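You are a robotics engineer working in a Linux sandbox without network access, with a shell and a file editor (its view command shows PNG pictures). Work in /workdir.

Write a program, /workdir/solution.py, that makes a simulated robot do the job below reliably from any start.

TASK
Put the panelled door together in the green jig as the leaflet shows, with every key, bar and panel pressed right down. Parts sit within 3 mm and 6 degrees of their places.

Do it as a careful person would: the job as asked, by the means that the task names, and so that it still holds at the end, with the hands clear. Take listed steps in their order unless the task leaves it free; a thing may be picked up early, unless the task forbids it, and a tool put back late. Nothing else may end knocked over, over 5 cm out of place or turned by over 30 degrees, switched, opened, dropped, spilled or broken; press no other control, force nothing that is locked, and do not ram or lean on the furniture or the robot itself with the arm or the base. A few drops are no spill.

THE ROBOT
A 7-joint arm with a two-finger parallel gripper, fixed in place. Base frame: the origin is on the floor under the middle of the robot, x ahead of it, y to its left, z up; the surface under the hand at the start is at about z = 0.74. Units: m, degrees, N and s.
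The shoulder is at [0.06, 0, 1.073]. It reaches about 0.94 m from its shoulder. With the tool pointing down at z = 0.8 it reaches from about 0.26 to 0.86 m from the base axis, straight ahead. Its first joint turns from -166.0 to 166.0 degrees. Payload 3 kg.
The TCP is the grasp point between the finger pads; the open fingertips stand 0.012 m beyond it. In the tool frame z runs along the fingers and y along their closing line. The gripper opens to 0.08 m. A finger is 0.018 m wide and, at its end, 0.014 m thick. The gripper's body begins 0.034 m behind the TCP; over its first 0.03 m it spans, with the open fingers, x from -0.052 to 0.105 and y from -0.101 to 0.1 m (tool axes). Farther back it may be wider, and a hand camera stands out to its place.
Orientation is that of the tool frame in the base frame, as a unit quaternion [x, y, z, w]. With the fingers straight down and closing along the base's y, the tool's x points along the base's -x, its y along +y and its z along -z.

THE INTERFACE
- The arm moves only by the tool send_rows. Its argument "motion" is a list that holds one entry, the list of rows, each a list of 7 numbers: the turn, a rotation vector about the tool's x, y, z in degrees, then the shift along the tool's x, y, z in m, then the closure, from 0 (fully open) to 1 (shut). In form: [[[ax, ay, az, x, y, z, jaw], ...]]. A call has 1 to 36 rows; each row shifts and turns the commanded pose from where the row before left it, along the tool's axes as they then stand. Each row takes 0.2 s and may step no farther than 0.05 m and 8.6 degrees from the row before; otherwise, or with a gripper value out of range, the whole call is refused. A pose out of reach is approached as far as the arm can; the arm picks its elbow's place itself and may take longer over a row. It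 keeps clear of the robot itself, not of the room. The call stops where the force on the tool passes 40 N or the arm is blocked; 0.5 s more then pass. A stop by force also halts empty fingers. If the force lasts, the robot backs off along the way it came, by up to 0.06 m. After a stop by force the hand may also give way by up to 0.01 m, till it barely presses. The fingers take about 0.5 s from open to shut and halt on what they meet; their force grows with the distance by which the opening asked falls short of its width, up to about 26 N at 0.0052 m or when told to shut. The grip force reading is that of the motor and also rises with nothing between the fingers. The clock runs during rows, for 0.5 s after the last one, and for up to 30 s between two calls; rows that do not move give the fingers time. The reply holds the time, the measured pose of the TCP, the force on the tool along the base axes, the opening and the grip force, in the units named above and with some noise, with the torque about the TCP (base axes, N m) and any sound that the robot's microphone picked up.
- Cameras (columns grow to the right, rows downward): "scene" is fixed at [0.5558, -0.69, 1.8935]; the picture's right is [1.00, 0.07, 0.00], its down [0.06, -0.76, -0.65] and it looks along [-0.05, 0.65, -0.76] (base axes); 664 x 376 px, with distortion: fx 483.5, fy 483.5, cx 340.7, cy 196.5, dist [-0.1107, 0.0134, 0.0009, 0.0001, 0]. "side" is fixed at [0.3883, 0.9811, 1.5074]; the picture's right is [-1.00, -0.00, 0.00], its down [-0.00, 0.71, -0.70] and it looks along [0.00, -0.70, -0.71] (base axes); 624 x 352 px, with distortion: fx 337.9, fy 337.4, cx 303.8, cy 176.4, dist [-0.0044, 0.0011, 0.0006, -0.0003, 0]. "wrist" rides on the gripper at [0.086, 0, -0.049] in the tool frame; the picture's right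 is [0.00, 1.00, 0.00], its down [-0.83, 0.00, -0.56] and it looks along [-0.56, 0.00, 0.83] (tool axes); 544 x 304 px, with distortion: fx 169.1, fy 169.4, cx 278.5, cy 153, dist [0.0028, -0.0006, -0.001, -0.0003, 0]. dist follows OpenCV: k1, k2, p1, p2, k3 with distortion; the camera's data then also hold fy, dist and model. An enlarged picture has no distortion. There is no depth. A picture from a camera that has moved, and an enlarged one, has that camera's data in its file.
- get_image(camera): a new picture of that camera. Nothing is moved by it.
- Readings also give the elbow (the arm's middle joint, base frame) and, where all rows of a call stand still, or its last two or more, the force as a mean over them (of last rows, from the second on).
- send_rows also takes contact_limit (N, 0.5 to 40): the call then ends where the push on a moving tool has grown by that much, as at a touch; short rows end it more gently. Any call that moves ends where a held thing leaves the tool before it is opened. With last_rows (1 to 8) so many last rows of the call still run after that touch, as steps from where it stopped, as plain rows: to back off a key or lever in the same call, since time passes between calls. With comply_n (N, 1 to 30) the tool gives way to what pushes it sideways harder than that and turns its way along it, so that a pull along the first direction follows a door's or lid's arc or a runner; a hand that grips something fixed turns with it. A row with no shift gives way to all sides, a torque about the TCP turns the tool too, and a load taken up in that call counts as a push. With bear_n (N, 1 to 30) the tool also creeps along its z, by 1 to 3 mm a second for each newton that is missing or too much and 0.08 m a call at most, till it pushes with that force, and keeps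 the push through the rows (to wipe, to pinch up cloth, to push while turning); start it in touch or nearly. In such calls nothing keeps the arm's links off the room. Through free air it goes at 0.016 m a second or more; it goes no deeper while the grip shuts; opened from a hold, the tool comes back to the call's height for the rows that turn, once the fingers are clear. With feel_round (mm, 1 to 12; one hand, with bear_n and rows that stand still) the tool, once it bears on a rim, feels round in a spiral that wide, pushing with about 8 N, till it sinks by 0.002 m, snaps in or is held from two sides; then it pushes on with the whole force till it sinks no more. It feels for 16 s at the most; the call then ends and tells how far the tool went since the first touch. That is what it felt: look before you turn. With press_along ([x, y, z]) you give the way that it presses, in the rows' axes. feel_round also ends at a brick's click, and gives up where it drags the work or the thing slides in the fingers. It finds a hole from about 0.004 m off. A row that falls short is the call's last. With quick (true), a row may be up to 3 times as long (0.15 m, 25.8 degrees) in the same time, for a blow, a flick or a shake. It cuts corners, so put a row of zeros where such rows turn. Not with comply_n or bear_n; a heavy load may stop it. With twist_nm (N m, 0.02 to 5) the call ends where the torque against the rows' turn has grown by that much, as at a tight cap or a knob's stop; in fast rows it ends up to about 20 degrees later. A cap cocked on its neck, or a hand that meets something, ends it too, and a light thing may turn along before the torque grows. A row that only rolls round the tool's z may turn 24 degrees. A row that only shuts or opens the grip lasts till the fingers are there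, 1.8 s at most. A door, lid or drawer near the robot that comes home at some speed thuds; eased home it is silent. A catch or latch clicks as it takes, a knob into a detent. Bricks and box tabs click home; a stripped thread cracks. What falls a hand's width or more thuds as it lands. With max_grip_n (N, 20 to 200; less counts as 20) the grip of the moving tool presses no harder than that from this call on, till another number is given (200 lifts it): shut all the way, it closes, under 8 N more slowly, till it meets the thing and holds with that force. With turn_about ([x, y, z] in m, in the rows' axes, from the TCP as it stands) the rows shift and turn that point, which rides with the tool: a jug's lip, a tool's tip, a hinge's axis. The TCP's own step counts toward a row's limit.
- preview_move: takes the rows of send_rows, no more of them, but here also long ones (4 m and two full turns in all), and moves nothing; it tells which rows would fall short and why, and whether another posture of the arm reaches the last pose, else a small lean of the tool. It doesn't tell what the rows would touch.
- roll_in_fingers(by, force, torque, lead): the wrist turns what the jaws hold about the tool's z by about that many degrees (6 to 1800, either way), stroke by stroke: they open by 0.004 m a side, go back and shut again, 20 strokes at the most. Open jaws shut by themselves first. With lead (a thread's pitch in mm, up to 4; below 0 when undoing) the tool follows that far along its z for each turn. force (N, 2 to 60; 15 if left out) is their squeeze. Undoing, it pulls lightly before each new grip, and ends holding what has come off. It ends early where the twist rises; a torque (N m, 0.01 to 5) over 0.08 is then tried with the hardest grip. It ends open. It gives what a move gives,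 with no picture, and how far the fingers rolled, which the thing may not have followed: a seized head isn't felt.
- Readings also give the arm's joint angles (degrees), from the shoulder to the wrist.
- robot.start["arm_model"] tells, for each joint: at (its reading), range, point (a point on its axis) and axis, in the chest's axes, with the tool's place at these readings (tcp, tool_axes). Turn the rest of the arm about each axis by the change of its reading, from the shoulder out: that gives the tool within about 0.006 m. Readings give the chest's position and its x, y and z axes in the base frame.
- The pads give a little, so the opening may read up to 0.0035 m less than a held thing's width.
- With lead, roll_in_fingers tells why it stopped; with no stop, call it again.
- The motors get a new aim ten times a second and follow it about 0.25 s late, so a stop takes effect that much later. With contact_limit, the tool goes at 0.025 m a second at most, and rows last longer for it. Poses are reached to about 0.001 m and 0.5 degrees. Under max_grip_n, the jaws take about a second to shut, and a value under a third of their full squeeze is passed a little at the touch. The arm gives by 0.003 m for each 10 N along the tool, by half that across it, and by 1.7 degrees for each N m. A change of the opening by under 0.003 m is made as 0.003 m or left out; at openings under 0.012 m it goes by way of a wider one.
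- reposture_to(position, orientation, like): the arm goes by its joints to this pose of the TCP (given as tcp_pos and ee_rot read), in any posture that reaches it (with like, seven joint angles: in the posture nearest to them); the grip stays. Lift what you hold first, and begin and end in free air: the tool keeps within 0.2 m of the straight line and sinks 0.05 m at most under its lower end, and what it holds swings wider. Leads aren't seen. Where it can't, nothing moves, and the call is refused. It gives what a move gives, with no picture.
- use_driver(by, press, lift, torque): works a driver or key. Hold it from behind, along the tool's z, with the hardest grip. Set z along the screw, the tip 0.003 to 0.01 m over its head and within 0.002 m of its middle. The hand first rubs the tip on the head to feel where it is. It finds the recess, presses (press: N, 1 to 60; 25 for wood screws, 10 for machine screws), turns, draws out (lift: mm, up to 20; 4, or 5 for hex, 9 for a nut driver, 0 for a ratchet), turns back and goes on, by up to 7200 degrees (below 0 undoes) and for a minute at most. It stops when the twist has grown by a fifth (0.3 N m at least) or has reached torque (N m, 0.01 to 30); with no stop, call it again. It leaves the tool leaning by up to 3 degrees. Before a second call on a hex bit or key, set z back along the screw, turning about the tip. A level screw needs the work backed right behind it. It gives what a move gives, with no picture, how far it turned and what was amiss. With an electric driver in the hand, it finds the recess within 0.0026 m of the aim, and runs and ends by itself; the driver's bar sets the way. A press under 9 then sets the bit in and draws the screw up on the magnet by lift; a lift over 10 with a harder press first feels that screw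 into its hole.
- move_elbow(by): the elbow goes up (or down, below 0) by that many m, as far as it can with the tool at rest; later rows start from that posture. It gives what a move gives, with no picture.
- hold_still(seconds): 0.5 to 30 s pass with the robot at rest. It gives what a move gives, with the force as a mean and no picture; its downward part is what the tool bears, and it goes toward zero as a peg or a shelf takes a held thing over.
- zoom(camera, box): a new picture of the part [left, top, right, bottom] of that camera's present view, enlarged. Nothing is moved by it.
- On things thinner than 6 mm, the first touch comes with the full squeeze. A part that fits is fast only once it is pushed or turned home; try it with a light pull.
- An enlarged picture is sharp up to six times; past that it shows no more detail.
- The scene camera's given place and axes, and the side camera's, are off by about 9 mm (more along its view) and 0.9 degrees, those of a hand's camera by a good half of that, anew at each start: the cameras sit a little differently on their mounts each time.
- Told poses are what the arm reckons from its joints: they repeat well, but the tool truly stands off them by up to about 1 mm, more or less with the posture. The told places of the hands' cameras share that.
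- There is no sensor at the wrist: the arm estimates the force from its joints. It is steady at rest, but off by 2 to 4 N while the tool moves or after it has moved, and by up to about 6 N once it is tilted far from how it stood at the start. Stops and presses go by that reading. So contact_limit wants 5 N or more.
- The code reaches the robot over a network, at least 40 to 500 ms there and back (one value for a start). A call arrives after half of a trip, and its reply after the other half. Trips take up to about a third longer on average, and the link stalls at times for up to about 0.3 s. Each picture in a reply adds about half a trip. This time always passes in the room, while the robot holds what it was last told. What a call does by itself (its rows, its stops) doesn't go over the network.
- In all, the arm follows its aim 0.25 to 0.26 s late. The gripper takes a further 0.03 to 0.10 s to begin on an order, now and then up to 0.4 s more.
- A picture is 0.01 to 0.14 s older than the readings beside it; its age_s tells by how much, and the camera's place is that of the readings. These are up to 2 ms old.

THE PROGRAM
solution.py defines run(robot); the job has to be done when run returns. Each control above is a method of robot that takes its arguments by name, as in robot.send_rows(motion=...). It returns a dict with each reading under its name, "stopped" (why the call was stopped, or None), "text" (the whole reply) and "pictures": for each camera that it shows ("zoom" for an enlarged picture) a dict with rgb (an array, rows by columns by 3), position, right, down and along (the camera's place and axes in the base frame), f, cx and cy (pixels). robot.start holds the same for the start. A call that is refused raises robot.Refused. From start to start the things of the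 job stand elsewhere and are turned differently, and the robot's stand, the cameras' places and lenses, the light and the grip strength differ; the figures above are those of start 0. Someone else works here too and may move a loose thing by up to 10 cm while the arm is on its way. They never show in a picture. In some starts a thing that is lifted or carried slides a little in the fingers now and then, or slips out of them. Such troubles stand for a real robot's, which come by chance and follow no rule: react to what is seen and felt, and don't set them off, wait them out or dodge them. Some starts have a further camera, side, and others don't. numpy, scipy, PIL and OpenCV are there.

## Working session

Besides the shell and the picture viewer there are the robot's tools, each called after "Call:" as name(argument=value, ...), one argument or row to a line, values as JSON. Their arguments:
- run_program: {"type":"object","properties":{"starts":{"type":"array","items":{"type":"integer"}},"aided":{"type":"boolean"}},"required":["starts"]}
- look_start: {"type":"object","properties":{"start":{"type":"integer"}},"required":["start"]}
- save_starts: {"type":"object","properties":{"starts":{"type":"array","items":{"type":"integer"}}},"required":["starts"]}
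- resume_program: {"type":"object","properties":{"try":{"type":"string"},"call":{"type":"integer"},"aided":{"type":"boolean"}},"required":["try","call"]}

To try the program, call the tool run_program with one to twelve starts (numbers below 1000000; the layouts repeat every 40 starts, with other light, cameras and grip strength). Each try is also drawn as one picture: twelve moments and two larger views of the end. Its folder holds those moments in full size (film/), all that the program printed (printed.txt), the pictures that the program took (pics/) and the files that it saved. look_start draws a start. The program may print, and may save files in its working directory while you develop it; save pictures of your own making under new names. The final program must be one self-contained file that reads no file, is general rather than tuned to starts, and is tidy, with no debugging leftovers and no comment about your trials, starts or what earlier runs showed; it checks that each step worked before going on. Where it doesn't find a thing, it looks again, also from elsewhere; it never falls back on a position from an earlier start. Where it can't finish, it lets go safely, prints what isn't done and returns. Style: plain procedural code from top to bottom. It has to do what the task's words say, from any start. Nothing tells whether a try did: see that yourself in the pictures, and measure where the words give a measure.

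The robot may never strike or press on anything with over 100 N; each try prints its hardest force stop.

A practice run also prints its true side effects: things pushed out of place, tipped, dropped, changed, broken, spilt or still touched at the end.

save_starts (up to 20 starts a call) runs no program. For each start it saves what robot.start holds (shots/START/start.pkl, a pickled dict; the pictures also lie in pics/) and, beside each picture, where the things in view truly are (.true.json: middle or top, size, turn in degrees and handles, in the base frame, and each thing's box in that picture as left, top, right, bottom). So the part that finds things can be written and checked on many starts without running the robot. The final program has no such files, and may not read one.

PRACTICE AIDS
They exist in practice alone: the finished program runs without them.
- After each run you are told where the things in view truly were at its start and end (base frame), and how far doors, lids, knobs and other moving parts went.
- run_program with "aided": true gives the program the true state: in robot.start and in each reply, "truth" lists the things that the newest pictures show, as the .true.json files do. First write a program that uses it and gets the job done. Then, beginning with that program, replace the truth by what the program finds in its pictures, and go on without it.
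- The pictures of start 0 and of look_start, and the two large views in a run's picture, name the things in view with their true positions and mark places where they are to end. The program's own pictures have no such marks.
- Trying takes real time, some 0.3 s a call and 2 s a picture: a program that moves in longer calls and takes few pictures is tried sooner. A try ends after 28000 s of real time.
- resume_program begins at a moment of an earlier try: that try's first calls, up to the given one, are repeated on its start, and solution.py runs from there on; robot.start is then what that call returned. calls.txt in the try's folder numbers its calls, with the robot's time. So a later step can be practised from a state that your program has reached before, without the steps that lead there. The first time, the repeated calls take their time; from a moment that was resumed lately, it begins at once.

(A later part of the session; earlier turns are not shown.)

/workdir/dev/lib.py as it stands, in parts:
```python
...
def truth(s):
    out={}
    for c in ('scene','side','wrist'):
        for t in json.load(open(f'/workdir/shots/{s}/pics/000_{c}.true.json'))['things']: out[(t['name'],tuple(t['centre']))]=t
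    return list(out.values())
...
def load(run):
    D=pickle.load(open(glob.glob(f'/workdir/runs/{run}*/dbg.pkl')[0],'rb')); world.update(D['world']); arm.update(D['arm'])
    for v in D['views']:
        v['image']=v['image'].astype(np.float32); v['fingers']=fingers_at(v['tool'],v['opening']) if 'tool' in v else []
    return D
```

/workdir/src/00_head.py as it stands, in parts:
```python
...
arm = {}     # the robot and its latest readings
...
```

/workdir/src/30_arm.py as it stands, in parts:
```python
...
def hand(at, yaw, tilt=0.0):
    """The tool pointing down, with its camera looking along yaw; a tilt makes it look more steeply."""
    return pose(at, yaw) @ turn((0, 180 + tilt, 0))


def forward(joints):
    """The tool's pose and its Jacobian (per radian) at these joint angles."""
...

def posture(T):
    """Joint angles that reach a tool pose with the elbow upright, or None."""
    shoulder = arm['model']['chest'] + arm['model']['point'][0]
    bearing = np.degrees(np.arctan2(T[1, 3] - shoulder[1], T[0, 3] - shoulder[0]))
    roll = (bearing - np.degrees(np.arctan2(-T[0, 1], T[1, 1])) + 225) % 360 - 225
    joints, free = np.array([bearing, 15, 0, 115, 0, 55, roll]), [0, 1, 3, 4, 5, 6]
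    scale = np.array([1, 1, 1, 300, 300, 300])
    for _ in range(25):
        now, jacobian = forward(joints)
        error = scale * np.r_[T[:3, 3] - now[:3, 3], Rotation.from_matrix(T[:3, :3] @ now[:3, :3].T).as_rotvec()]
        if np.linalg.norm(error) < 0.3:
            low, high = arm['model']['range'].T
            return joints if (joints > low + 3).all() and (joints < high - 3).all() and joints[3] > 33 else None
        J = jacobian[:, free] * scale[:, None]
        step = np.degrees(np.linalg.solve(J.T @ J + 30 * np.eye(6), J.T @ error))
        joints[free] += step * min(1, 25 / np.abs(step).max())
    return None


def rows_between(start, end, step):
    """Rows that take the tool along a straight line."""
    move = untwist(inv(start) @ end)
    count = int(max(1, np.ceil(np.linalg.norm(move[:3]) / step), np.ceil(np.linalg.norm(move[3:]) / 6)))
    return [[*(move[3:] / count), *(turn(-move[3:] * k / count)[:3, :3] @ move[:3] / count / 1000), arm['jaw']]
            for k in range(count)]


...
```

View /tmp/a.png

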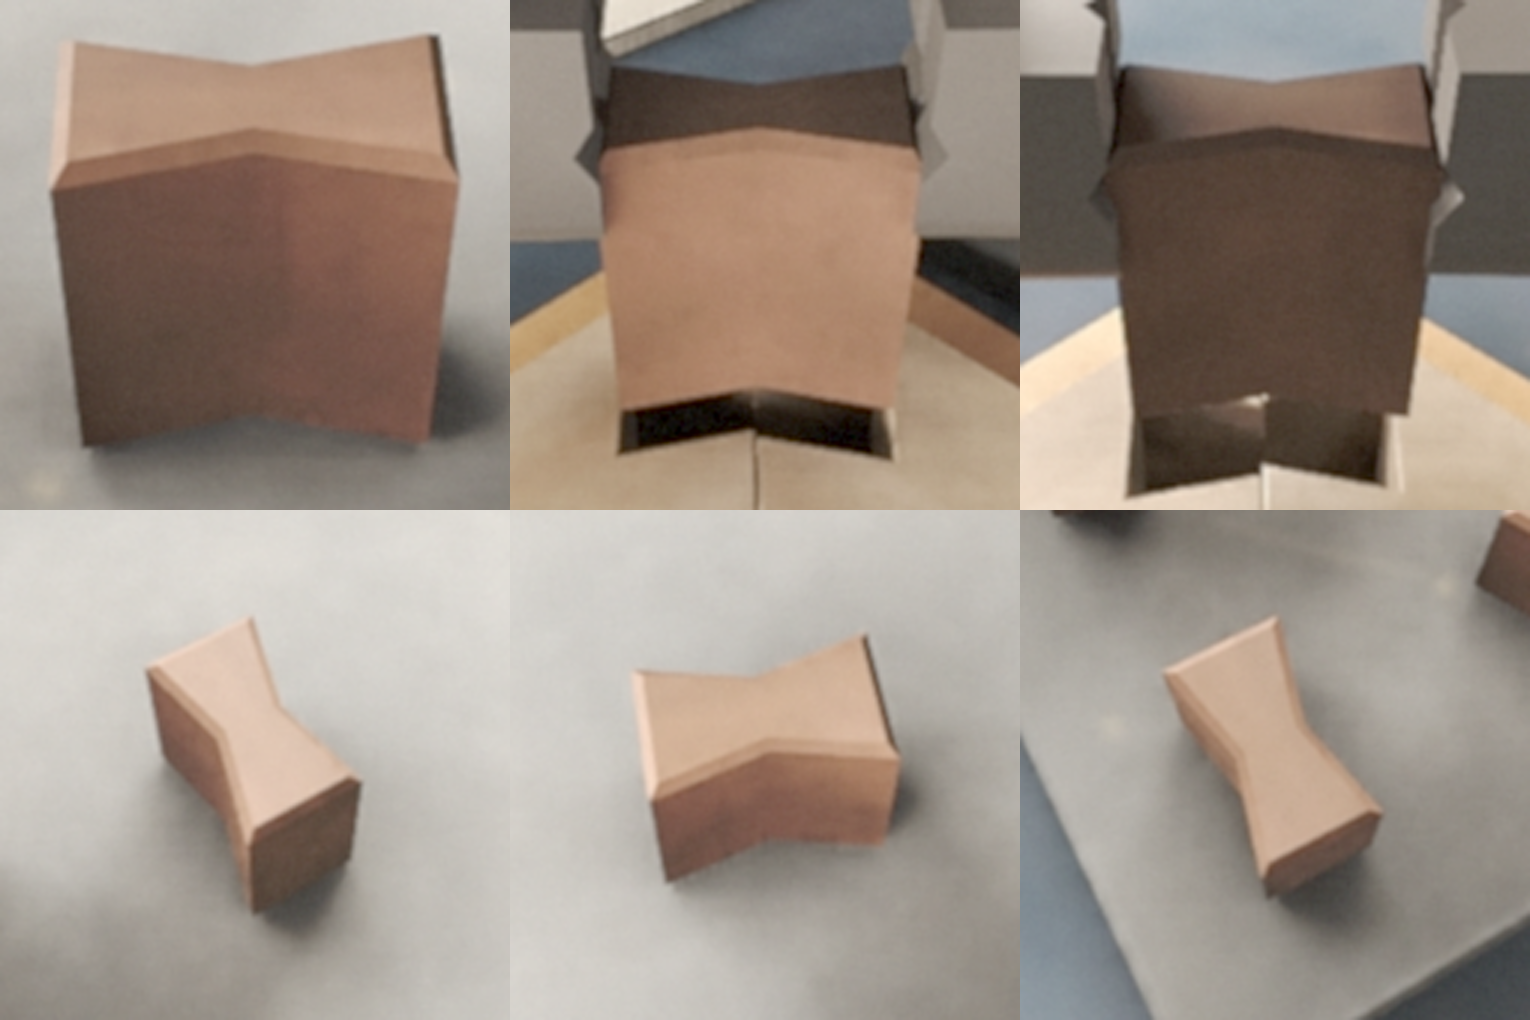

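```bash
cd /workdir; export OMP_NUM_THREADS=1; python - <<'E'
p='/workdir/src/30_arm.py'; s=open(p).read()
a=s.index('def posture'); b=s.index('def rows_between')
s=s[:a]+'''def solve_joints(T, joints):
    """Joint angles near these, and with the same third one, that give a tool pose; None if there are none."""
    free, scale = [0, 1, 3, 4, 5, 6], np.array([1, 1, 1, 300, 300, 300])
    for _ in range(25):
        now, jacobian = forward(joints)
        error = scale * np.r_[T[:3, 3] - now[:3, 3], Rotation.from_matrix(T[:3, :3] @ now[:3, :3].T).as_rotvec()]
        if np.linalg.norm(error) < 0.3:
            return joints
        J = jacobian[:, free] * scale[:, None]
        step = np.degrees(np.linalg.solve(J.T @ J + 30 * np.eye(6), J.T @ error))
        joints[free] += step * min(1, 25 / np.abs(step).max())
    return None


def posture(T):
    """Joint angles that reach a tool pose, or None. The elbow is upright unless the pose is too near for that."""
    shoulder = arm['model']['chest'] + arm['model']['point'][0]
    bearing = np.degrees(np.arctan2(T[1, 3] - shoulder[1], T[0, 3] - shoulder[0]))
    roll = (bearing - np.degrees(np.arctan2(-T[0, 1], T[1, 1])) + 225) % 360 - 225
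    joints, free = np.array([bearing, 15, 0, 115, 0, 55, roll]), [0, 1, 3, 4, 5, 6]
    joints = solve_joints(T, joints)
    low, high = arm['model']['range'].T
    return joints if joints is not None and (joints > low + 3).all() and (joints < high - 3).all() and joints[3] > 33 else None


'''+s[b:]
open(p,'w').write(s)
E
cat > /tmp/l.py <<'E'
exec(open('/workdir/dev/lib.py').read())
D=load('010'); np.set_printoptions(precision=0)
print(arm['model']['point'],arm['model']['at'])
for r in (220,250,280):
    T=hand((60+r,0,770),0); q=np.array([0,15,0,115,0,55,0.]); 
    for q3 in range(0,130,5):
        q[2]=q3; q=solve_joints(T,q.copy())
        if q is None: break
        if q3%15==0: print(r,q)
rs=[]
for s in range(40):
    k=[(round(np.hypot(t['centre'][0]*1000-60,t['centre'][1]*1000)),t['foot_top_z'][1]) for t in truth(s) if 'key' in t['name']]
    rs.append((s,min(k)[0]))
print(rs)
E
python /tmp/l.py
```

```text
[[  60.    0.    0.]
 [  60.    0.    0.]
 [  17.   60.  307.]
 [  61.   -6.  326.]
 [ 250. -284.  123.]
 [ 250. -284.  123.]
 [ 300. -357.   16.]] [-54. -14.  -2. 147.  -1.  47. -56.]
220 [  0.  10.   0. 183.   0. -13.   0.]
220 [-11.  10.  15. 182.  12. -13.  -8.]
220 [-22.  12.  30. 182.  27. -13. -18.]
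220 [-32.  15.  45. 179.  47. -15. -34.]
220 [-46.  26.  60. 174.  72. -23. -59.]
250 [  0.  10.   0. 178.   0.  -9.   0.]
250 [ -9.  11.  15. 178.  19.  -9. -13.]
250 [-17.  13.  30. 175.  46.  -9. -33.]
250 [-28.  20.  45. 166.  89. -14. -75.]
250 [-47.  31.  60. 165.  87. -27. -77.]
280 [  0.  11.   0. 174.   0.  -5.   0.]
[(0, 355), (1, 243), (2, 317), (3, 535), (4, 430), (5, 447), (6, 299), (7, 256), (8, 307), (9, 439), (10, 490), (11, 289), (12, 330), (13, 419), (14, 260), (15, 411), (16, 423), (17, 307), (18, 316), (19, 425), (20, 351), (21, 367), (22, 432), (23, 325), (24, 455), (25, 390), (26, 522), (27, 355), (28, 367), (29, 433), (30, 288), (31, 496), (32, 282), (33, 416), (34, 324), (35, 433), (36, 317), (37, 408), (38, 518), (39, 370)]
```

```bash
cd /workdir && ls && cat build.sh && wc -l src/*.py && cat src/00_head.py src/10_geom.py src/20_models.py
```

```text
build.sh
dev
pics
runs
shots
solution.py
src
start0
#!/bin/bash
cd /workdir
if [ "$1" = final ]; then cat src/*.py | grep -v '#dev$' > solution.py; else cat src/*.py $1 dev/tail_dbg.py > solution.py; fi
python -c "import ast;ast.parse(open('solution.py').read())"; wc -l solution.py
   48 src/00_head.py
  160 src/10_geom.py
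   41 src/20_models.py
  111 src/30_arm.py
  226 src/40_vision.py
   71 src/45_travel.py
  109 src/50_jig.py
  110 src/60_find.py
  160 src/70_handle.py
   41 src/90_run.py
 1077 total
"""Puts the panelled door together in the green jig.

Lengths are in mm and angles in degrees. Poses are 4 x 4 matrices in the base frame.
A part's frame lies in the middle of its underside, x along its length.
The jig's frame lies in the middle of its green face, x along it and y away from the robot.
"""
import itertools

import cv2
import numpy as np
from scipy.optimize import least_squares
from scipy.spatial import cKDTree
from scipy.spatial.transform import Rotation

TABLE_HEIGHT, MAT_HEIGHT, JIG_HEIGHT = 740, 748, 753   # first guesses; the pictures refine them

CLEAR_HEIGHT = 792                                       # over everything that lies on the table

# symmetry: the turn after which a part looks the same; tint: weights on log red, green and blue that bring out
# its wood; face: the height of its widest face; grips: x, y and heading of the hand on it; tips: how high over
# its underside the fingertips go; width: between the fingers; entry: how far it sinks into its seat.
MAPLE, OAK, WALNUT = (1, 0, 0), (0.3, 1, -1), (3, -3, 0)
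KIT = {
    'stile': dict(count=2, symmetry=360, tint=MAPLE, face=18, tips=7, width=36, entry=9.5,
                  grips=[(x, -2, 0) for x in (0, 14, -14)]),
    'rail': dict(count=2, symmetry=360, tint=MAPLE, face=18, tips=7, width=36, entry=18,
                 grips=[(x, -2, 0) for x in (15, -15)]),
    'key': dict(count=4, symmetry=180, tint=WALNUT, face=14, tips=14.5, width=24, entry=13, grips=[(0, 0, 90)]),
    'middle bar': dict(count=1, symmetry=180, tint=MAPLE, face=17, tips=7, width=11.6, entry=13,
                       grips=[(x, 0, 0) for x in (0, 15, -15)]),
    'cross bar': dict(count=2, symmetry=180, tint=MAPLE, face=12, tips=2.5, width=11.4, entry=13,
                      grips=[(x, 0, 0) for x in (19, -19)]),
    'oak panel': dict(count=2, symmetry=90, tint=OAK, face=4, tips=11, width=34.2, entry=13,
                      grips=[(0, 0, 0), (0, 0, 90)]),
    'walnut panel': dict(count=4, symmetry=90, tint=WALNUT, face=4, tips=11, width=34.2, entry=13,
                         grips=[(0, 0, 0), (0, 0, 90)])}

# The leaflet's steps: each part with its place and heading in the jig.
STEPS = ([('stile', (0, 84, 0), 180), ('stile', (0, -84, 0), 0), ('rail', (121, 0, 0), 90), ('rail', (-121, 0, 0), -90)]
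         + [('key', (122 * x, 85 * y, 5), -45 * x * y) for y in (1, -1) for x in (1, -1)]
         + [('middle bar', (0, 0, 0), 0), ('cross bar', (-37, 0, 5), 90), ('cross bar', (37, 0, 5), 90)]
         + [('oak panel', (0, y, 5), 0) for y in (37, -37)]
         + [('walnut panel', (x, y, 5), 0) for x in (-74, 74) for y in (37, -37)])

arm = {}     # the robot and its latest readings
world = {}   # what is known of the jig and the parts


# ---------------------------------------------------------------- poses (4 x 4, lengths in mm)

def pose(at=(0, 0, 0), yaw=0.0):
    T = turn((0, 0, yaw))
    T[:3, 3] = at
    return T


def turn(degrees):
    T = np.eye(4)
    T[:3, :3] = Rotation.from_rotvec(degrees, degrees=True).as_matrix()
    return T


def inv(T):
    return np.linalg.inv(T)


def apply(T, points):
    return np.asarray(points, float) @ T[:3, :3].T + T[:3, 3]


def twist(v):
    """The pose of a shift (mm) and a rotation vector (degrees)."""
    return pose(v[:3]) @ turn(v[3:])


def untwist(T):
    return np.r_[T[:3, 3], Rotation.from_matrix(T[:3, :3]).as_rotvec(degrees=True)]


def yaw_of(T):
    return np.degrees(np.arctan2(T[1, 0], T[0, 0]))


def lean_of(T):
    return np.degrees(np.arccos(np.clip(T[2, 2], -1, 1)))


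def unit(v):
    return v / (np.linalg.norm(v, axis=-1, keepdims=True) + 1e-12)


# ---------------------------------------------------------------- solids made of convex pieces

def plane(normal, point):
    n = unit(np.array(normal, float))
    return np.r_[n, -n @ point]


def prism(outline, z0, z1, bevel=0.0, rise=None):
    """Planes round a convex, anticlockwise outline; the top rim may be bevelled."""
    rise = bevel if rise is None else rise
    planes = [plane((0, 0, -1), (0, 0, z0)), plane((0, 0, 1), (0, 0, z1))]
    for a, b in zip(outline, outline[1:] + outline[:1]):
        n = unit(np.array([b[1] - a[1], a[0] - b[0]], float))
        planes.append(plane((*n, 0), (*a, 0)))
        if bevel:
            planes.append(plane((*(n * rise), bevel), (*a, z1 - rise)))
    return np.array(planes)


def block(x0, x1, y0, y1, z0, z1, bevel=0.0, rise=None):
    (x0, x1), (y0, y1) = sorted((x0, x1)), sorted((y0, y1))
    return prism([(x0, y0), (x1, y0), (x1, y1), (x0, y1)], z0, z1, bevel, rise)


def piece_edges(planes):
    """Ends of the edges of a convex piece."""
    i, j = np.triu_indices(len(planes), 1)
    along = np.cross(planes[i, :3], planes[j, :3])
    crossing = np.linalg.norm(along, axis=1) > 1e-3
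    i, j, along = i[crossing], j[crossing], unit(along[crossing])
    foot = np.linalg.solve(np.stack([planes[i, :3], planes[j, :3], along], 1),
                           np.stack([-planes[i, 3], -planes[j, 3], 0 * i], 1)[..., None])[..., 0]
    lo, hi = clip_lines(foot @ planes[:, :3].T + planes[:, 3] - 1e-6, along @ planes[:, :3].T)
    real = hi - lo > 0.05
    return (foot + lo[:, None] * along)[real], (foot + hi[:, None] * along)[real]


def clip_lines(offset, slope):
    """The stretch of each line on which offset + t * slope < 0 for all planes (last axis)."""
    slope = np.where(np.abs(slope) < 1e-9, 1e-12, slope)
    t = -offset / slope
    return np.where(slope < 0, t, -1e6).max(-1), np.where(slope > 0, t, 1e6).min(-1)


def cut(pieces, hole):
    """The convex pieces that are left when a convex hole is taken out."""
    left = []
    for piece in pieces:
        if not has_volume(np.vstack([piece, hole])):
            left.append(piece)
            continue
        for k in range(len(hole)):
            rest = np.vstack([piece, hole[:k], -hole[k:k + 1]])
            if has_volume(rest):
                left.append(rest)
    return left


def has_volume(planes):
    return len(piece_edges(planes + (0, 0, 0, 0.02))[0]) >= 6


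def distance(model, points):
    """About how far points lie outside a model; below zero within it."""
    planes = model['planes']
    heights = points.reshape(-1, 3) @ planes[..., :3].reshape(-1, 3).T + planes[..., 3].ravel()
    return heights.reshape(*points.shape[:-1], *planes.shape[:2]).max(-1).min(-1)


def inside(model, points, margin=0.0):
    return distance(model, points) < margin


def solid(pieces, spacing=2.0):
    """A model: planes and corners of its pieces, and points with directions along its true edges."""
    corners = [np.unique(np.vstack(piece_edges(p)).round(3), axis=0) for p in pieces]
    pieces = [np.unique(p[(np.abs(c @ p[:, :3].T + p[:, 3]) < 0.01).sum(0) >= 3].round(9), axis=0)
              for p, c in zip(pieces, corners)]
    most = max(len(p) for p in pieces)
    model = {'planes': np.array([np.vstack([p] + [p[:1]] * (most - len(p))) for p in pieces]),
             'corners': corners, 'spacing': spacing}
    ring = np.radians(np.arange(2.1, 360, 10))[:, None]
    points, ways = [], []
    for piece in pieces:
        for a, b in zip(*piece_edges(piece)):
            count = int(round(np.linalg.norm(b - a) / spacing))
            along = unit(b - a)
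            u = unit(np.cross(along, (0.3, 0.5, 0.8)))
            spots = a + (b - a) * (np.arange(count)[:, None] + 0.5) / max(count, 1)
            filled = inside(model, spots[:, None] + 0.1 * (np.cos(ring) * u + np.sin(ring) * np.cross(along, u))).sum(1)
            for spot in spots[(filled != len(ring) // 2) & (filled != len(ring))]:
                points.append(spot)
                ways.append(along)
    points, ways = np.array(points), np.array(ways)
    twins = [j for i, j in cKDTree(points).query_pairs(0.3 * spacing)
             if np.linalg.norm(np.cross(points[j] - points[i], ways[i])) < 0.05 and abs(ways[i] @ ways[j]) > 0.999]
    model['points'], model['ways'] = np.delete(points, twins, 0), np.delete(ways, twins, 0)
    model['low'], model['high'] = np.vstack(corners).min(0), np.vstack(corners).max(0)
    lattice = np.stack(np.meshgrid(*[np.arange(a + 2, b, max(5, spacing)) for a, b in zip(model['low'], model['high'])]), -1).reshape(-1, 3)
    model['core'] = lattice[inside(model, lattice)]
    return model


def hidden(points, eye, bodies):
    """Which points the bodies, pairs of model and pose, hide from the eye."""
    result = np.zeros(len(points), bool)
    for model, T in bodies:
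        start, end = apply(inv(T), points), apply(inv(T), eye)
        way = unit(end - start)
        lo, hi = clip_lines(np.hstack([model['low'] - start, start - model['high']]), np.hstack([-way, way]))
        near = np.flatnonzero(~result & (hi > np.maximum(lo, 0)))
        normals = model['planes'][..., :3]
        lo, hi = clip_lines(np.einsum('nc,kmc->nkm', start[near], normals) + model['planes'][..., 3] + 0.01,
                            np.einsum('nc,kmc->nkm', way[near], normals))
        result[near] = (hi > np.maximum(lo, 0) + 0.02).any(1)
    return result


# ---------------------------------------------------------------- the kit

def frame_member(length, notches):
    """A mitred stile or rail. Its outer edge is at -y; the ledge and the notches are at +y."""
    h = length / 2
    pieces = [prism([(-h, -20), (h, -20), (h - 40, 20), (40 - h, 20)], 0, 5),
              prism([(-h, -20), (h, -20), (h - 36, 16), (36 - h, 16)], 5, 18)]
    for x in notches:
        pieces = cut(pieces, block(x - 6.5, x + 6.5, 8.5, 30, 5, 30))
    for s in (1, -1):
        mouth = pose((s * (h - 19), -1, 0), -90 - 45 * s)
        outline = apply(mouth, [(-2, -4, 0), (12.5, -7.6, 0), (12.5, 7.6, 0), (-2, 4, 0)])
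        pieces = cut(pieces, prism([tuple(p[:2]) for p in outline], 5, 30))
    return pieces


def kit_models():
    jig = [block(-160, 160, -123, 123, -12, 0)]
    for sx, sy in itertools.product((1, -1), repeat=2):
        jig += [block(sx * 96, sx * 157.4, sy * 104.4, sy * 120.4, 0, 9.1, 1.5),
                block(sx * 141.4, sx * 157.4, sy * 59, sy * 120.4, 0, 9.1, 1.5),
                block(sx * 70.6, sx * 100.6, sy * 33.5, sy * 63.5, 0, 4.2, 1.3)]
    middle = [block(-112, 112, -5.8, 5.8, 5, 18), block(-100.4, 100.4, -10, 10, 0, 5)]
    for x in (-37, 37):
        middle = cut(middle, block(x - 6.5, x + 6.5, -9, 9, 11.3, 30))
    key = [prism([(0, -4 * s), (12 * s, -7 * s), (12 * s, 7 * s), (0, 4 * s)], 0, 25, 1.0)[:-1] for s in (1, -1)]
    panel = [block(-30.6, 30.6, -30.6, 30.6, 0, 8.7, 13.5, 4), block(-17.1, 17.1, -17.1, 17.1, 8.7, 20, 1.6)]
    finger = [block(-9.5, 9.5, -0.5, 14, -10, 12), block(-11, 11, 1, 28, -45, -10)]
    return {'jig': solid(jig, 3.0),
            'leaflet': solid([block(-211, 211, 0, 300, -4.1, 0)], 6.0),
            'finger': solid(finger),
            'hand': solid([block(-52, 105, -101, 101, -64, -34), block(-60, 105, -101, 101, -200, -64)], 15.0),
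            'stile': solid(frame_member(282, (-37, 37))),
            'rail': solid(frame_member(208, (0,))),
            'key': solid(key, 1.0),
            'middle bar': solid(middle),
            'cross bar': solid(cut([block(-75, 75, -5.7, 5.7, 0, 13)], block(-6.5, 6.5, -9, 9, -5, 6.6))),
            'oak panel': solid(panel),
            'walnut panel': solid(panel)}
```

```bash
cd /workdir && cat src/30_arm.py src/40_vision.py src/45_travel.py
```

```text
# ---------------------------------------------------------------- the arm

def note(reply):
    """Keeps the readings of a reply."""
    T = np.eye(4)
    T[:3, :3] = Rotation.from_quat(reply['ee_rot']).as_matrix()
    T[:3, 3] = np.array(reply['tcp_pos']) * 1000
    arm.update(tool=T, joints=np.array(reply['joint angles']), opening=reply['opening'] * 1000,
               force=np.array(reply['contact_force']), stopped=reply['stopped'], text=reply['text'])


def hand(at, yaw, tilt=0.0):
    """The tool pointing down, with its camera looking along yaw; a tilt makes it look more steeply."""
    return pose(at, yaw) @ turn((0, 180 + tilt, 0))


def forward(joints):
    """The tool's pose and its Jacobian (per radian) at these joint angles."""
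    model = arm['model']
    turns = Rotation.from_rotvec(model['axis'] * (joints - model['at'])[:, None], degrees=True).as_matrix()
    R, t, axes, points = np.eye(3), model['chest'], [], []
    for Q, axis, point in zip(turns, model['axis'], model['point']):
        axes.append(R @ axis)
        points.append(R @ point + t)
        R, t = R @ Q, t + R @ (point - Q @ point)
    T = np.eye(4)
    T[:3, :3], T[:3, 3] = R @ model['tool_axes'], R @ model['tcp'] + t
    return T, np.hstack([np.cross(axes, T[:3, 3] - points), axes]).T


def solve_joints(T, joints):
    """Joint angles near these, and with the same third one, that give a tool pose; None if there are none."""
    free, scale = [0, 1, 3, 4, 5, 6], np.array([1, 1, 1, 300, 300, 300])
    for _ in range(25):
        now, jacobian = forward(joints)
        error = scale * np.r_[T[:3, 3] - now[:3, 3], Rotation.from_matrix(T[:3, :3] @ now[:3, :3].T).as_rotvec()]
        if np.linalg.norm(error) < 0.3:
            return joints
        J = jacobian[:, free] * scale[:, None]
        step = np.degrees(np.linalg.solve(J.T @ J + 30 * np.eye(6), J.T @ error))
        joints[free] += step * min(1, 25 / np.abs(step).max())
    return None


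def posture(T):
    """Joint angles that reach a tool pose, or None. The elbow is upright unless the pose is too near for that."""
    shoulder = arm['model']['chest'] + arm['model']['point'][0]
    bearing = np.degrees(np.arctan2(T[1, 3] - shoulder[1], T[0, 3] - shoulder[0]))
    roll = (bearing - np.degrees(np.arctan2(-T[0, 1], T[1, 1])) + 225) % 360 - 225
    joints, free = np.array([bearing, 15, 0, 115, 0, 55, roll]), [0, 1, 3, 4, 5, 6]
    joints = solve_joints(T, joints)
    low, high = arm['model']['range'].T
    return joints if joints is not None and (joints > low + 3).all() and (joints < high - 3).all() and joints[3] > 33 else None


def rows_between(start, end, step):
    """Rows that take the tool along a straight line."""
    move = untwist(inv(start) @ end)
    count = int(max(1, np.ceil(np.linalg.norm(move[:3]) / step), np.ceil(np.linalg.norm(move[3:]) / 6)))
    return [[*(move[3:] / count), *(turn(-move[3:] * k / count)[:3, :3] @ move[:3] / count / 1000), arm['jaw']]
            for k in range(count)]


def send(rows, **options):
    for first in range(0, len(rows), 36):
        motion = [[[float(v) for v in row] for row in rows[first:first + 36]]]
        note(arm['robot'].send_rows(motion=motion, **options))
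        if arm['stopped']:
            break


def move(T, step=25.0, **options):
    """Takes the tool straight to a pose; tells whether it got there."""
    send(rows_between(arm['aim'], T, step), **options)
    arrived = not arm['stopped'] and np.linalg.norm(arm['tool'][:3, 3] - T[:3, 3]) < 3
    arm['aim'] = T if arrived else arm['tool']
    return arrived


def jaws(opening):
    arm['jaw'] = 1 - opening / 80
    send([[0, 0, 0, 0, 0, 0, arm['jaw']]])


def swing(T):
    """Takes the arm by its joints to a pose; tells whether it got there."""
    joints = posture(T)
    if joints is None:
        return False
    try:
        note(arm['robot'].reposture_to(position=(T[:3, 3] / 1000).tolist(), like=joints.tolist(),
                                       orientation=Rotation.from_matrix(T[:3, :3]).as_quat().tolist()))
    except arm['robot'].Refused:
        return False
    arrived = not arm['stopped'] and np.linalg.norm(arm['tool'][:3, 3] - T[:3, 3]) < 3
    arm['aim'] = T if arrived else arm['tool']
    return arrived


def wake(robot):
    start = robot.start
    model = start['arm_model']
    arm.update(robot=robot, jaw=0.0, load=None, offset=np.zeros(3), model={
        'at': np.array(model['at']), 'range': np.array(model['range']), 'axis': unit(np.array(model['axis'])),
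        'point': np.array(model['point']) * 1000, 'tcp': np.array(model['tcp']) * 1000,
        'tool_axes': np.array(model['tool_axes']).T, 'chest': np.array(start['chest position']) * 1000})
    note(start)
    arm['aim'] = arm['tool']
    arm['mount'] = arm['told mount'] = inv(arm['tool']) @ told_pose(start['pictures']['wrist'])



# ---------------------------------------------------------------- pictures

def told_pose(shot):
    T = pose(np.array(shot['position']) * 1000)
    T[:3, :3] = Rotation.from_matrix(np.array([shot['right'], shot['down'], shot['along']]).T).as_matrix()
    return T


def take(camera, points=None, most=4.0):
    """A new view, enlarged round the points (wrist camera only) by no more than most."""
    whole = arm['robot'].start['pictures'][camera]
    size = np.array(whole['rgb'].shape[1::-1])
    middle, span = size / 2, size
    if points is not None:
        lens = {'eye': arm['tool'] @ arm['mount'], 'f': whole['f'], 'centre': (whole['cx'], whole['cy'])}
        pixels = np.clip(project(lens, points), 0, size)
        span = size * np.clip(((np.ptp(pixels, axis=0) + 12) / size).max(), 1 / most, 1)
        middle = np.clip((pixels.min(0) + pixels.max(0)) / 2, span / 2, size - span / 2)
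    box = np.r_[middle - span / 2, middle + span / 2].round().astype(int).tolist()
    shot = arm['robot'].zoom(camera=camera, box=box)['pictures']['zoom']
    view = {'image': shot['rgb'].astype(np.float32), 'f': shot['f'], 'centre': np.array([shot['cx'], shot['cy']]) - 0.5,
            'told': told_pose(shot), 'eye': told_pose(shot), 'fingers': []}
    if camera == 'wrist':
        view.update(reading=arm['tool'], opening=arm['opening'])
        mount_view(view)
    dbg_view(view)  #dev
    return view


def mount_view(view):
    """Works out where the tool, the camera and the fingers truly were."""
    view['tool'] = pose(-arm['offset']) @ view['told'] @ inv(arm['told mount'])
    view['eye'] = view['tool'] @ arm['mount']
    view['fingers'] = fingers_at(view['tool'], view['opening'])


def fingers_at(tool, opening):
    return [(world['models']['finger'], tool @ pose(yaw=a) @ pose((0, opening / 2, 0))) for a in (0, 180)]


def bodies_of(parts):
    return [(world['models'][name], T) for name, T in parts]


def centre_of(name, T):
    model = world['models'][name]
    return apply(T, (model['low'] + model['high']) / 2)


def project(view, points):
    q = apply(inv(view['eye']), points)
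    return q[..., :2] / np.maximum(q[..., 2:], 1) * view['f'] + view['centre']


def in_picture(view, pixels, margin=0):
    return ((pixels > margin) & (pixels < np.array(view['image'].shape[1::-1]) - 1 - margin)).all(-1)


def sample(image, pixels, how=cv2.INTER_LINEAR):
    """The image's values at a two-dimensional array of pixels."""
    pixels = np.clip(pixels, -9, 9999).astype(np.float32)
    return cv2.remap(image, pixels[..., 0], pixels[..., 1], how, borderMode=cv2.BORDER_REPLICATE)


def grid(frame, half, step, z=0.0):
    """Points of a square grid in a frame's plane, rows along its y."""
    x, y = np.meshgrid(*2 * [np.arange(-half, half + step / 2, step)])
    return apply(frame, np.stack([x, y, 0 * x + z], -1))


# ---------------------------------------------------------------- fitting models to edges

def edges_of(view, model, T, others):
    """The edge points of a body that a view shows: their numbers, pixels and normals in the picture."""
    points = apply(T, model['points'])
    pixels = project(view, points)
    shown = np.flatnonzero(in_picture(view, pixels, 3))
    shown = shown[~hidden(points[shown], view['eye'][:3, 3], [(model, T)] + others + view['fingers'])]
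    along = project(view, points[shown] + model['ways'][shown] @ T[:3, :3].T) - pixels[shown]
    return shown, pixels[shown], along[:, ::-1] * (-1, 1)


def outline(view, model, T, others, apart):
    """Numbers and weights of the edge points that lie clear of the next edge by some pixels."""
    shown, pixels, normals = edges_of(view, model, T, others)
    if len(shown) < 3:
        return shown, np.zeros(len(shown))
    length = np.linalg.norm(normals, axis=1) * model['spacing']
    weights = np.minimum(length / 3, 1)
    if apart:
        near = [(m, S) for m, S in others + view['fingers'] if gap_between(model, T, m, S) < 30]
        for m, S in near:
            weights *= ~inside(m, apply(inv(S) @ T, model['points'][shown]), 1.2)
        crowd = np.vstack([pixels] + [edges_of(view, m, S, [(model, T)])[1] for m, S in near])
        offsets = crowd[cKDTree(crowd).query(pixels, min(16, len(crowd)))[1]] - pixels[:, None]
        across = np.abs((offsets * unit(normals)[:, None]).sum(-1))
        along = np.abs((offsets * unit(normals)[:, None, ::-1] * (1, -1)).sum(-1))
        weights *= np.where(((across > 0.4) & (across < apart) & (along < 1 + 0.6 * length[:, None])).any(1), 0.1, 1)
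    return shown, weights


def gap_between(model, T, other, S):
    local = apply(inv(S) @ T, model['points'][::5])
    return np.linalg.norm(np.maximum(0, np.maximum(other['low'] - local, local - other['high'])), axis=1).min()


def edge_offsets(view, points, ways, reach):
    """For each point: how far across its edge the picture has one, how clear that is, and the pixels per mm."""
    pixels = project(view, points)
    along = unit(project(view, points + 0.1 * ways) - pixels)
    normals = along[:, ::-1] * (-1, 1)
    steps = np.arange(-reach - 2, reach + 3)
    line = pixels[:, None] + steps[:, None] * normals[:, None]
    profile = sum(sample(view['image'], line + side * along[:, None], cv2.INTER_CUBIC) for side in (-1.5, 0, 1.5)) / 3
    slope = np.linalg.norm(profile[:, 2:] - profile[:, :-2], axis=-1) / 2
    clear = np.clip((slope[:, 1:-1] - 2) / (4 + 0.05 * profile[:, 2:-2].mean(-1)), 0, 2)
    clear *= (slope[:, 1:-1] >= slope[:, 2:]) & (slope[:, 1:-1] > slope[:, :-2]) & in_picture(view, line[:, 2:-2], 1)
    rows, best = np.arange(len(points)), (clear * np.exp(-2 * (steps[2:-2] / reach) ** 2)).argmax(1)
    a, b, c = (slope[rows, best + k] for k in range(3))
    offset = steps[best + 2] + np.clip(0.5 * (a - c) / np.minimum(a - 2 * b + c, -1e-6), -1, 1)
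    q = apply(inv(view['eye']), points)
    gain = np.c_[normals, -(normals * q[:, :2]).sum(1) / q[:, 2]] * view['f'] / q[:, 2:]
    return offset, np.minimum(clear[rows, best], 1), gain @ view['eye'][:3, :3].T


def edge_equations(view, model, T, seen, reach):
    """Edge points, with their pixels per mm, their offsets from the picture's edges and their weights."""
    shown, weights = seen
    points = apply(T, model['points'][shown])
    offset, clear, gain = edge_offsets(view, points, model['ways'][shown] @ T[:3, :3].T, max(reach, 3))
    return points, gain, offset, 0.3 * weights * clear / (1 + (offset / (0.3 * reach)) ** 2) ** 2


def agreement(views, name, T, others=()):
    """The share of a body's edges that the views bear out, lengthwise and crosswise edges counting alike."""
    model, agreed, total = world['models'][name], np.zeros(2), np.ones(2)
    for view in views:
        shown, weights = outline(view, model, T, list(others), 2.0)
        if len(shown):
            ways = model['ways'][shown]
            offset, clear, _ = edge_offsets(view, apply(T, model['points'][shown]), ways @ T[:3, :3].T, 3)
            lengthwise = np.uint8(np.abs(ways[:, 0]) > 0.9)
            agreed += np.bincount(lengthwise, weights * clear * np.exp(-0.5 * (offset / 0.8) ** 2), 2)
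            total += np.bincount(lengthwise, weights, 2)
    return np.sqrt(np.prod(agreed / total))


def jacobian_in(frame, points, gain):
    """How the offsets change with a twist given in a frame."""
    local = gain @ frame[:3, :3]
    return np.c_[local, np.radians(np.cross(apply(inv(frame), points), local))]


def correction(views, parts, frame, sigma, others=(), start=np.eye(4), reaches=(6, 4, 3, 2)):
    """The small motion, held back by sigma (a twist in the frame), that lays parts on the edges in the views."""
    stiffness, C = np.array(sigma, float) ** -2, start
    for reach in reaches:
        moved = [(model, C @ T) for model, T in bodies_of(parts)]
        seen = [(view, k, outline(view, *moved[k], moved[:k] + moved[k + 1:] + list(others), 2.5 * (reach <= 3)))
                for view in views for k in range(len(parts))]
        for _ in range(3):
            H, b = np.diag(stiffness), -stiffness * untwist(inv(frame) @ C @ frame)
            for view, k, edges in seen:
                if len(edges[0]):
                    points, gain, offset, weight = edge_equations(view, moved[k][0], C @ parts[k][1], edges, reach)
                    J = jacobian_in(frame, points, gain)
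                    H, b = H + J.T @ (J * weight[:, None]), b + J.T @ (weight * offset)
            C = frame @ twist(np.linalg.solve(H, b)) @ inv(frame) @ C
    return C


def fit(views, name, T, sigma, others=(), frame=None, prior=None, reaches=(6, 4, 3, 2)):
    """A body's pose refined from T, held near the prior, and how well the views agree with it."""
    prior = T if prior is None else prior
    frame = pose(centre_of(name, prior) - prior[:3, 3]) @ prior if frame is None else frame
    T = correction(views, [(name, prior)], frame, sigma, others, T @ inv(prior), reaches) @ prior
    return T, agreement(views, name, T, others)


def edge_maps(view, blur):
    """How clearly an edge of each of twelve directions runs through each pixel."""
    if ('maps', blur) not in view:
        image = cv2.GaussianBlur(view['image'], (0, 0), 0.8)
        gx, gy = (cv2.Sobel(image, -1, k, 1 - k, scale=1 / 8) for k in (1, 0))
        xx, xy, yy = (cv2.GaussianBlur((a * b).sum(-1), (0, 0), 1) for a, b in ((gx, gx), (gx, gy), (gy, gy)))
        level = xx + yy + (4 + 0.06 * image.mean(-1)) ** 2
        maps = [((xx - yy) * np.cos(a) + 2 * xy * np.sin(a)) / level for a in np.radians(np.arange(0, 360, 30))]
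        maps = [cv2.GaussianBlur((np.maximum(m, 0) ** 2).astype(np.float32), (0, 0), blur) for m in maps]
        view['maps', blur] = np.pad(maps, ((0, 0), (1, 1), (1, 1)))
    return view['maps', blur]


def search(views, name, T, spread, others=(), frame=None, step=2.5):
    """The pose within a spread (a twist in the frame) at which a body's edges match best."""
    model = world['models'][name]
    frame = pose(centre_of(name, T) - T[:3, 3]) @ T if frame is None else frame
    seen = [(v, *outline(v, model, T, list(others), 0)) for v in views]
    seen = [(v, shown[::1 + len(shown) // 250], w[::1 + len(shown) // 250]) for v, shown, w in seen if len(shown) > 5]
    if not seen:
        return T
    view, points = seen[0][0], apply(T, model['points'][seen[0][1]])
    ranges = []
    for axis, reach in zip(np.eye(6), spread):
        moved = project(view, apply(frame @ twist(axis) @ inv(frame), points)) - project(view, points)
        ranges.append(np.linspace(-reach, reach, 1 + 2 * int(np.ceil(reach * np.linalg.norm(moved, axis=1).mean() / step))))
    twists = np.stack(np.meshgrid(*ranges), -1).reshape(-1, 6)
    if len(twists) > 30000:
        T = search(views, name, T, spread, others, frame, 1.5 * step)
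        return search(views, name, T, np.minimum(spread, [3 * np.ptp(r[:2]) for r in ranges]), others, frame, step)
    poses = np.tile(np.eye(4), (len(twists), 1, 1))
    poses[:, :3, :3], poses[:, :3, 3] = Rotation.from_rotvec(twists[:, 3:], degrees=True).as_matrix(), twists[:, :3]
    poses = frame @ poses @ inv(frame) @ T
    score = np.zeros(len(poses))
    for view, shown, weights in seen:
        maps = edge_maps(view, round(0.4 * step, 1))
        ends = np.c_[np.vstack([model['points'][shown], (model['points'] + model['ways'])[shown]]), np.ones(2 * len(shown))]
        for first in range(0, len(poses), 3000):
            q = (inv(view['eye']) @ poses[first:first + 3000])[:, :3].astype(np.float32) @ ends.T.astype(np.float32)
            (u, u2), (v, v2) = (np.split(q[:, k] / np.maximum(q[:, 2], 1) * view['f'], 2, 1) for k in (0, 1))
            way = np.round(np.arctan2(u2 - u, v - v2) * 12 / np.pi).astype(int) % 12
            column = np.clip(u + view['centre'][0] + 1.5, 0, maps.shape[2] - 1).astype(int)
            row = np.clip(v + view['centre'][1] + 1.5, 0, maps.shape[1] - 1).astype(int)
            score[first:first + 3000] += maps[way, row, column] @ weights
    return poses[score.argmax()]


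# ---------------------------------------------------------------- moving about

def swept_points(tool, opening=None, load=None):
    """Points on the hand, its fingers and what it holds."""
    bodies = [(world['models']['hand'], tool)] + fingers_at(tool, arm['opening'] if opening is None else opening)
    if load:
        bodies.append((world['models'][load[0]], tool @ load[1]))
    return np.vstack([apply(T, np.vstack([model['points'][::3]] + model['corners'])) for model, T in bodies])


def off_leaflet(points, margin):
    x, y, z = apply(inv(world['leaflet']), points).T
    return not ((np.abs(x) < 211 + margin) & (y < 300 + margin) & (z < margin)).any()


def raised(T, extra=0.0):
    """The pose lifted till the hand and its load are over everything on the table."""
    lowest = swept_points(T, load=arm['load'])[:, 2].min()
    return pose((0, 0, max(0.0, CLEAR_HEIGHT + extra - lowest))) @ T


def free_way(stops):
    """Whether the arm can go by its joints from each pose to the next, clear of the parts and the leaflet."""
    postures = [posture(T) for T in stops]
    if any(joints is None for joints in postures[1:]):
        return False
    postures[0] = arm['joints'] if postures[0] is None else postures[0]
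    for a, b in zip(postures, postures[1:]):
        for share in np.linspace(0, 1, 3 + int(np.abs(b - a).max() / 5))[1:]:
            points = swept_points(forward(a + share * (b - a))[0], load=arm['load'])
            if points[:, 2].min() < CLEAR_HEIGHT - 5 or not off_leaflet(points, 6):
                return False
    return True


def travel(T):
    """Takes the tool up, across and down to a pose; tells whether it got there."""
    for extra, detour in itertools.product((0, 25, 70), (False, True)):
        start, end = raised(arm['aim'], extra), raised(T, extra)
        front = end.copy()
        front[:2, 3] = apply(world['jig'], (0, -50, 0))[:2]
        stops = [start, front, end] if detour else [start, end]
        if free_way(stops):
            if start[2, 3] > arm['aim'][2, 3] + 1:
                move(start, 15)
            return all(swing(stop) for stop in stops[1:]) and (end[2, 3] < T[2, 3] + 0.5 or move(T, 10))
    return False


def bearing_of(point):
    """The heading from the shoulder to a point."""
    return np.degrees(np.arctan2(*(point[:2] - arm['model']['chest'][:2] - arm['model']['point'][0, :2])[::-1]))


def viewpoint(target, away, heading, slant):
    """The tool pose at which the camera has the target in the clear part of its picture, slant off the vertical."""
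    tool = hand((0, 0, 0), heading)
    sight = apply(arm['mount'], unit(np.array([0, -0.2, 1])) * away) - arm['mount'][:3, 3]
    tool = hand((0, 0, 0), heading, np.degrees(np.arctan2(-sight[0], sight[2])) - slant)
    return pose(target - apply(tool, arm['mount'][:3, 3] + sight)) @ tool


def view_of(target, points, stands, most=4.0):
    """A view from the first of the stands (distance, heading, slant) that the arm can take, or None."""
    for stand in stands:
        T = viewpoint(np.array(target), *stand)
        if np.allclose(raised(T), T) and posture(T) is not None and travel(T):
            return take('wrist', points, most)
    return None
```

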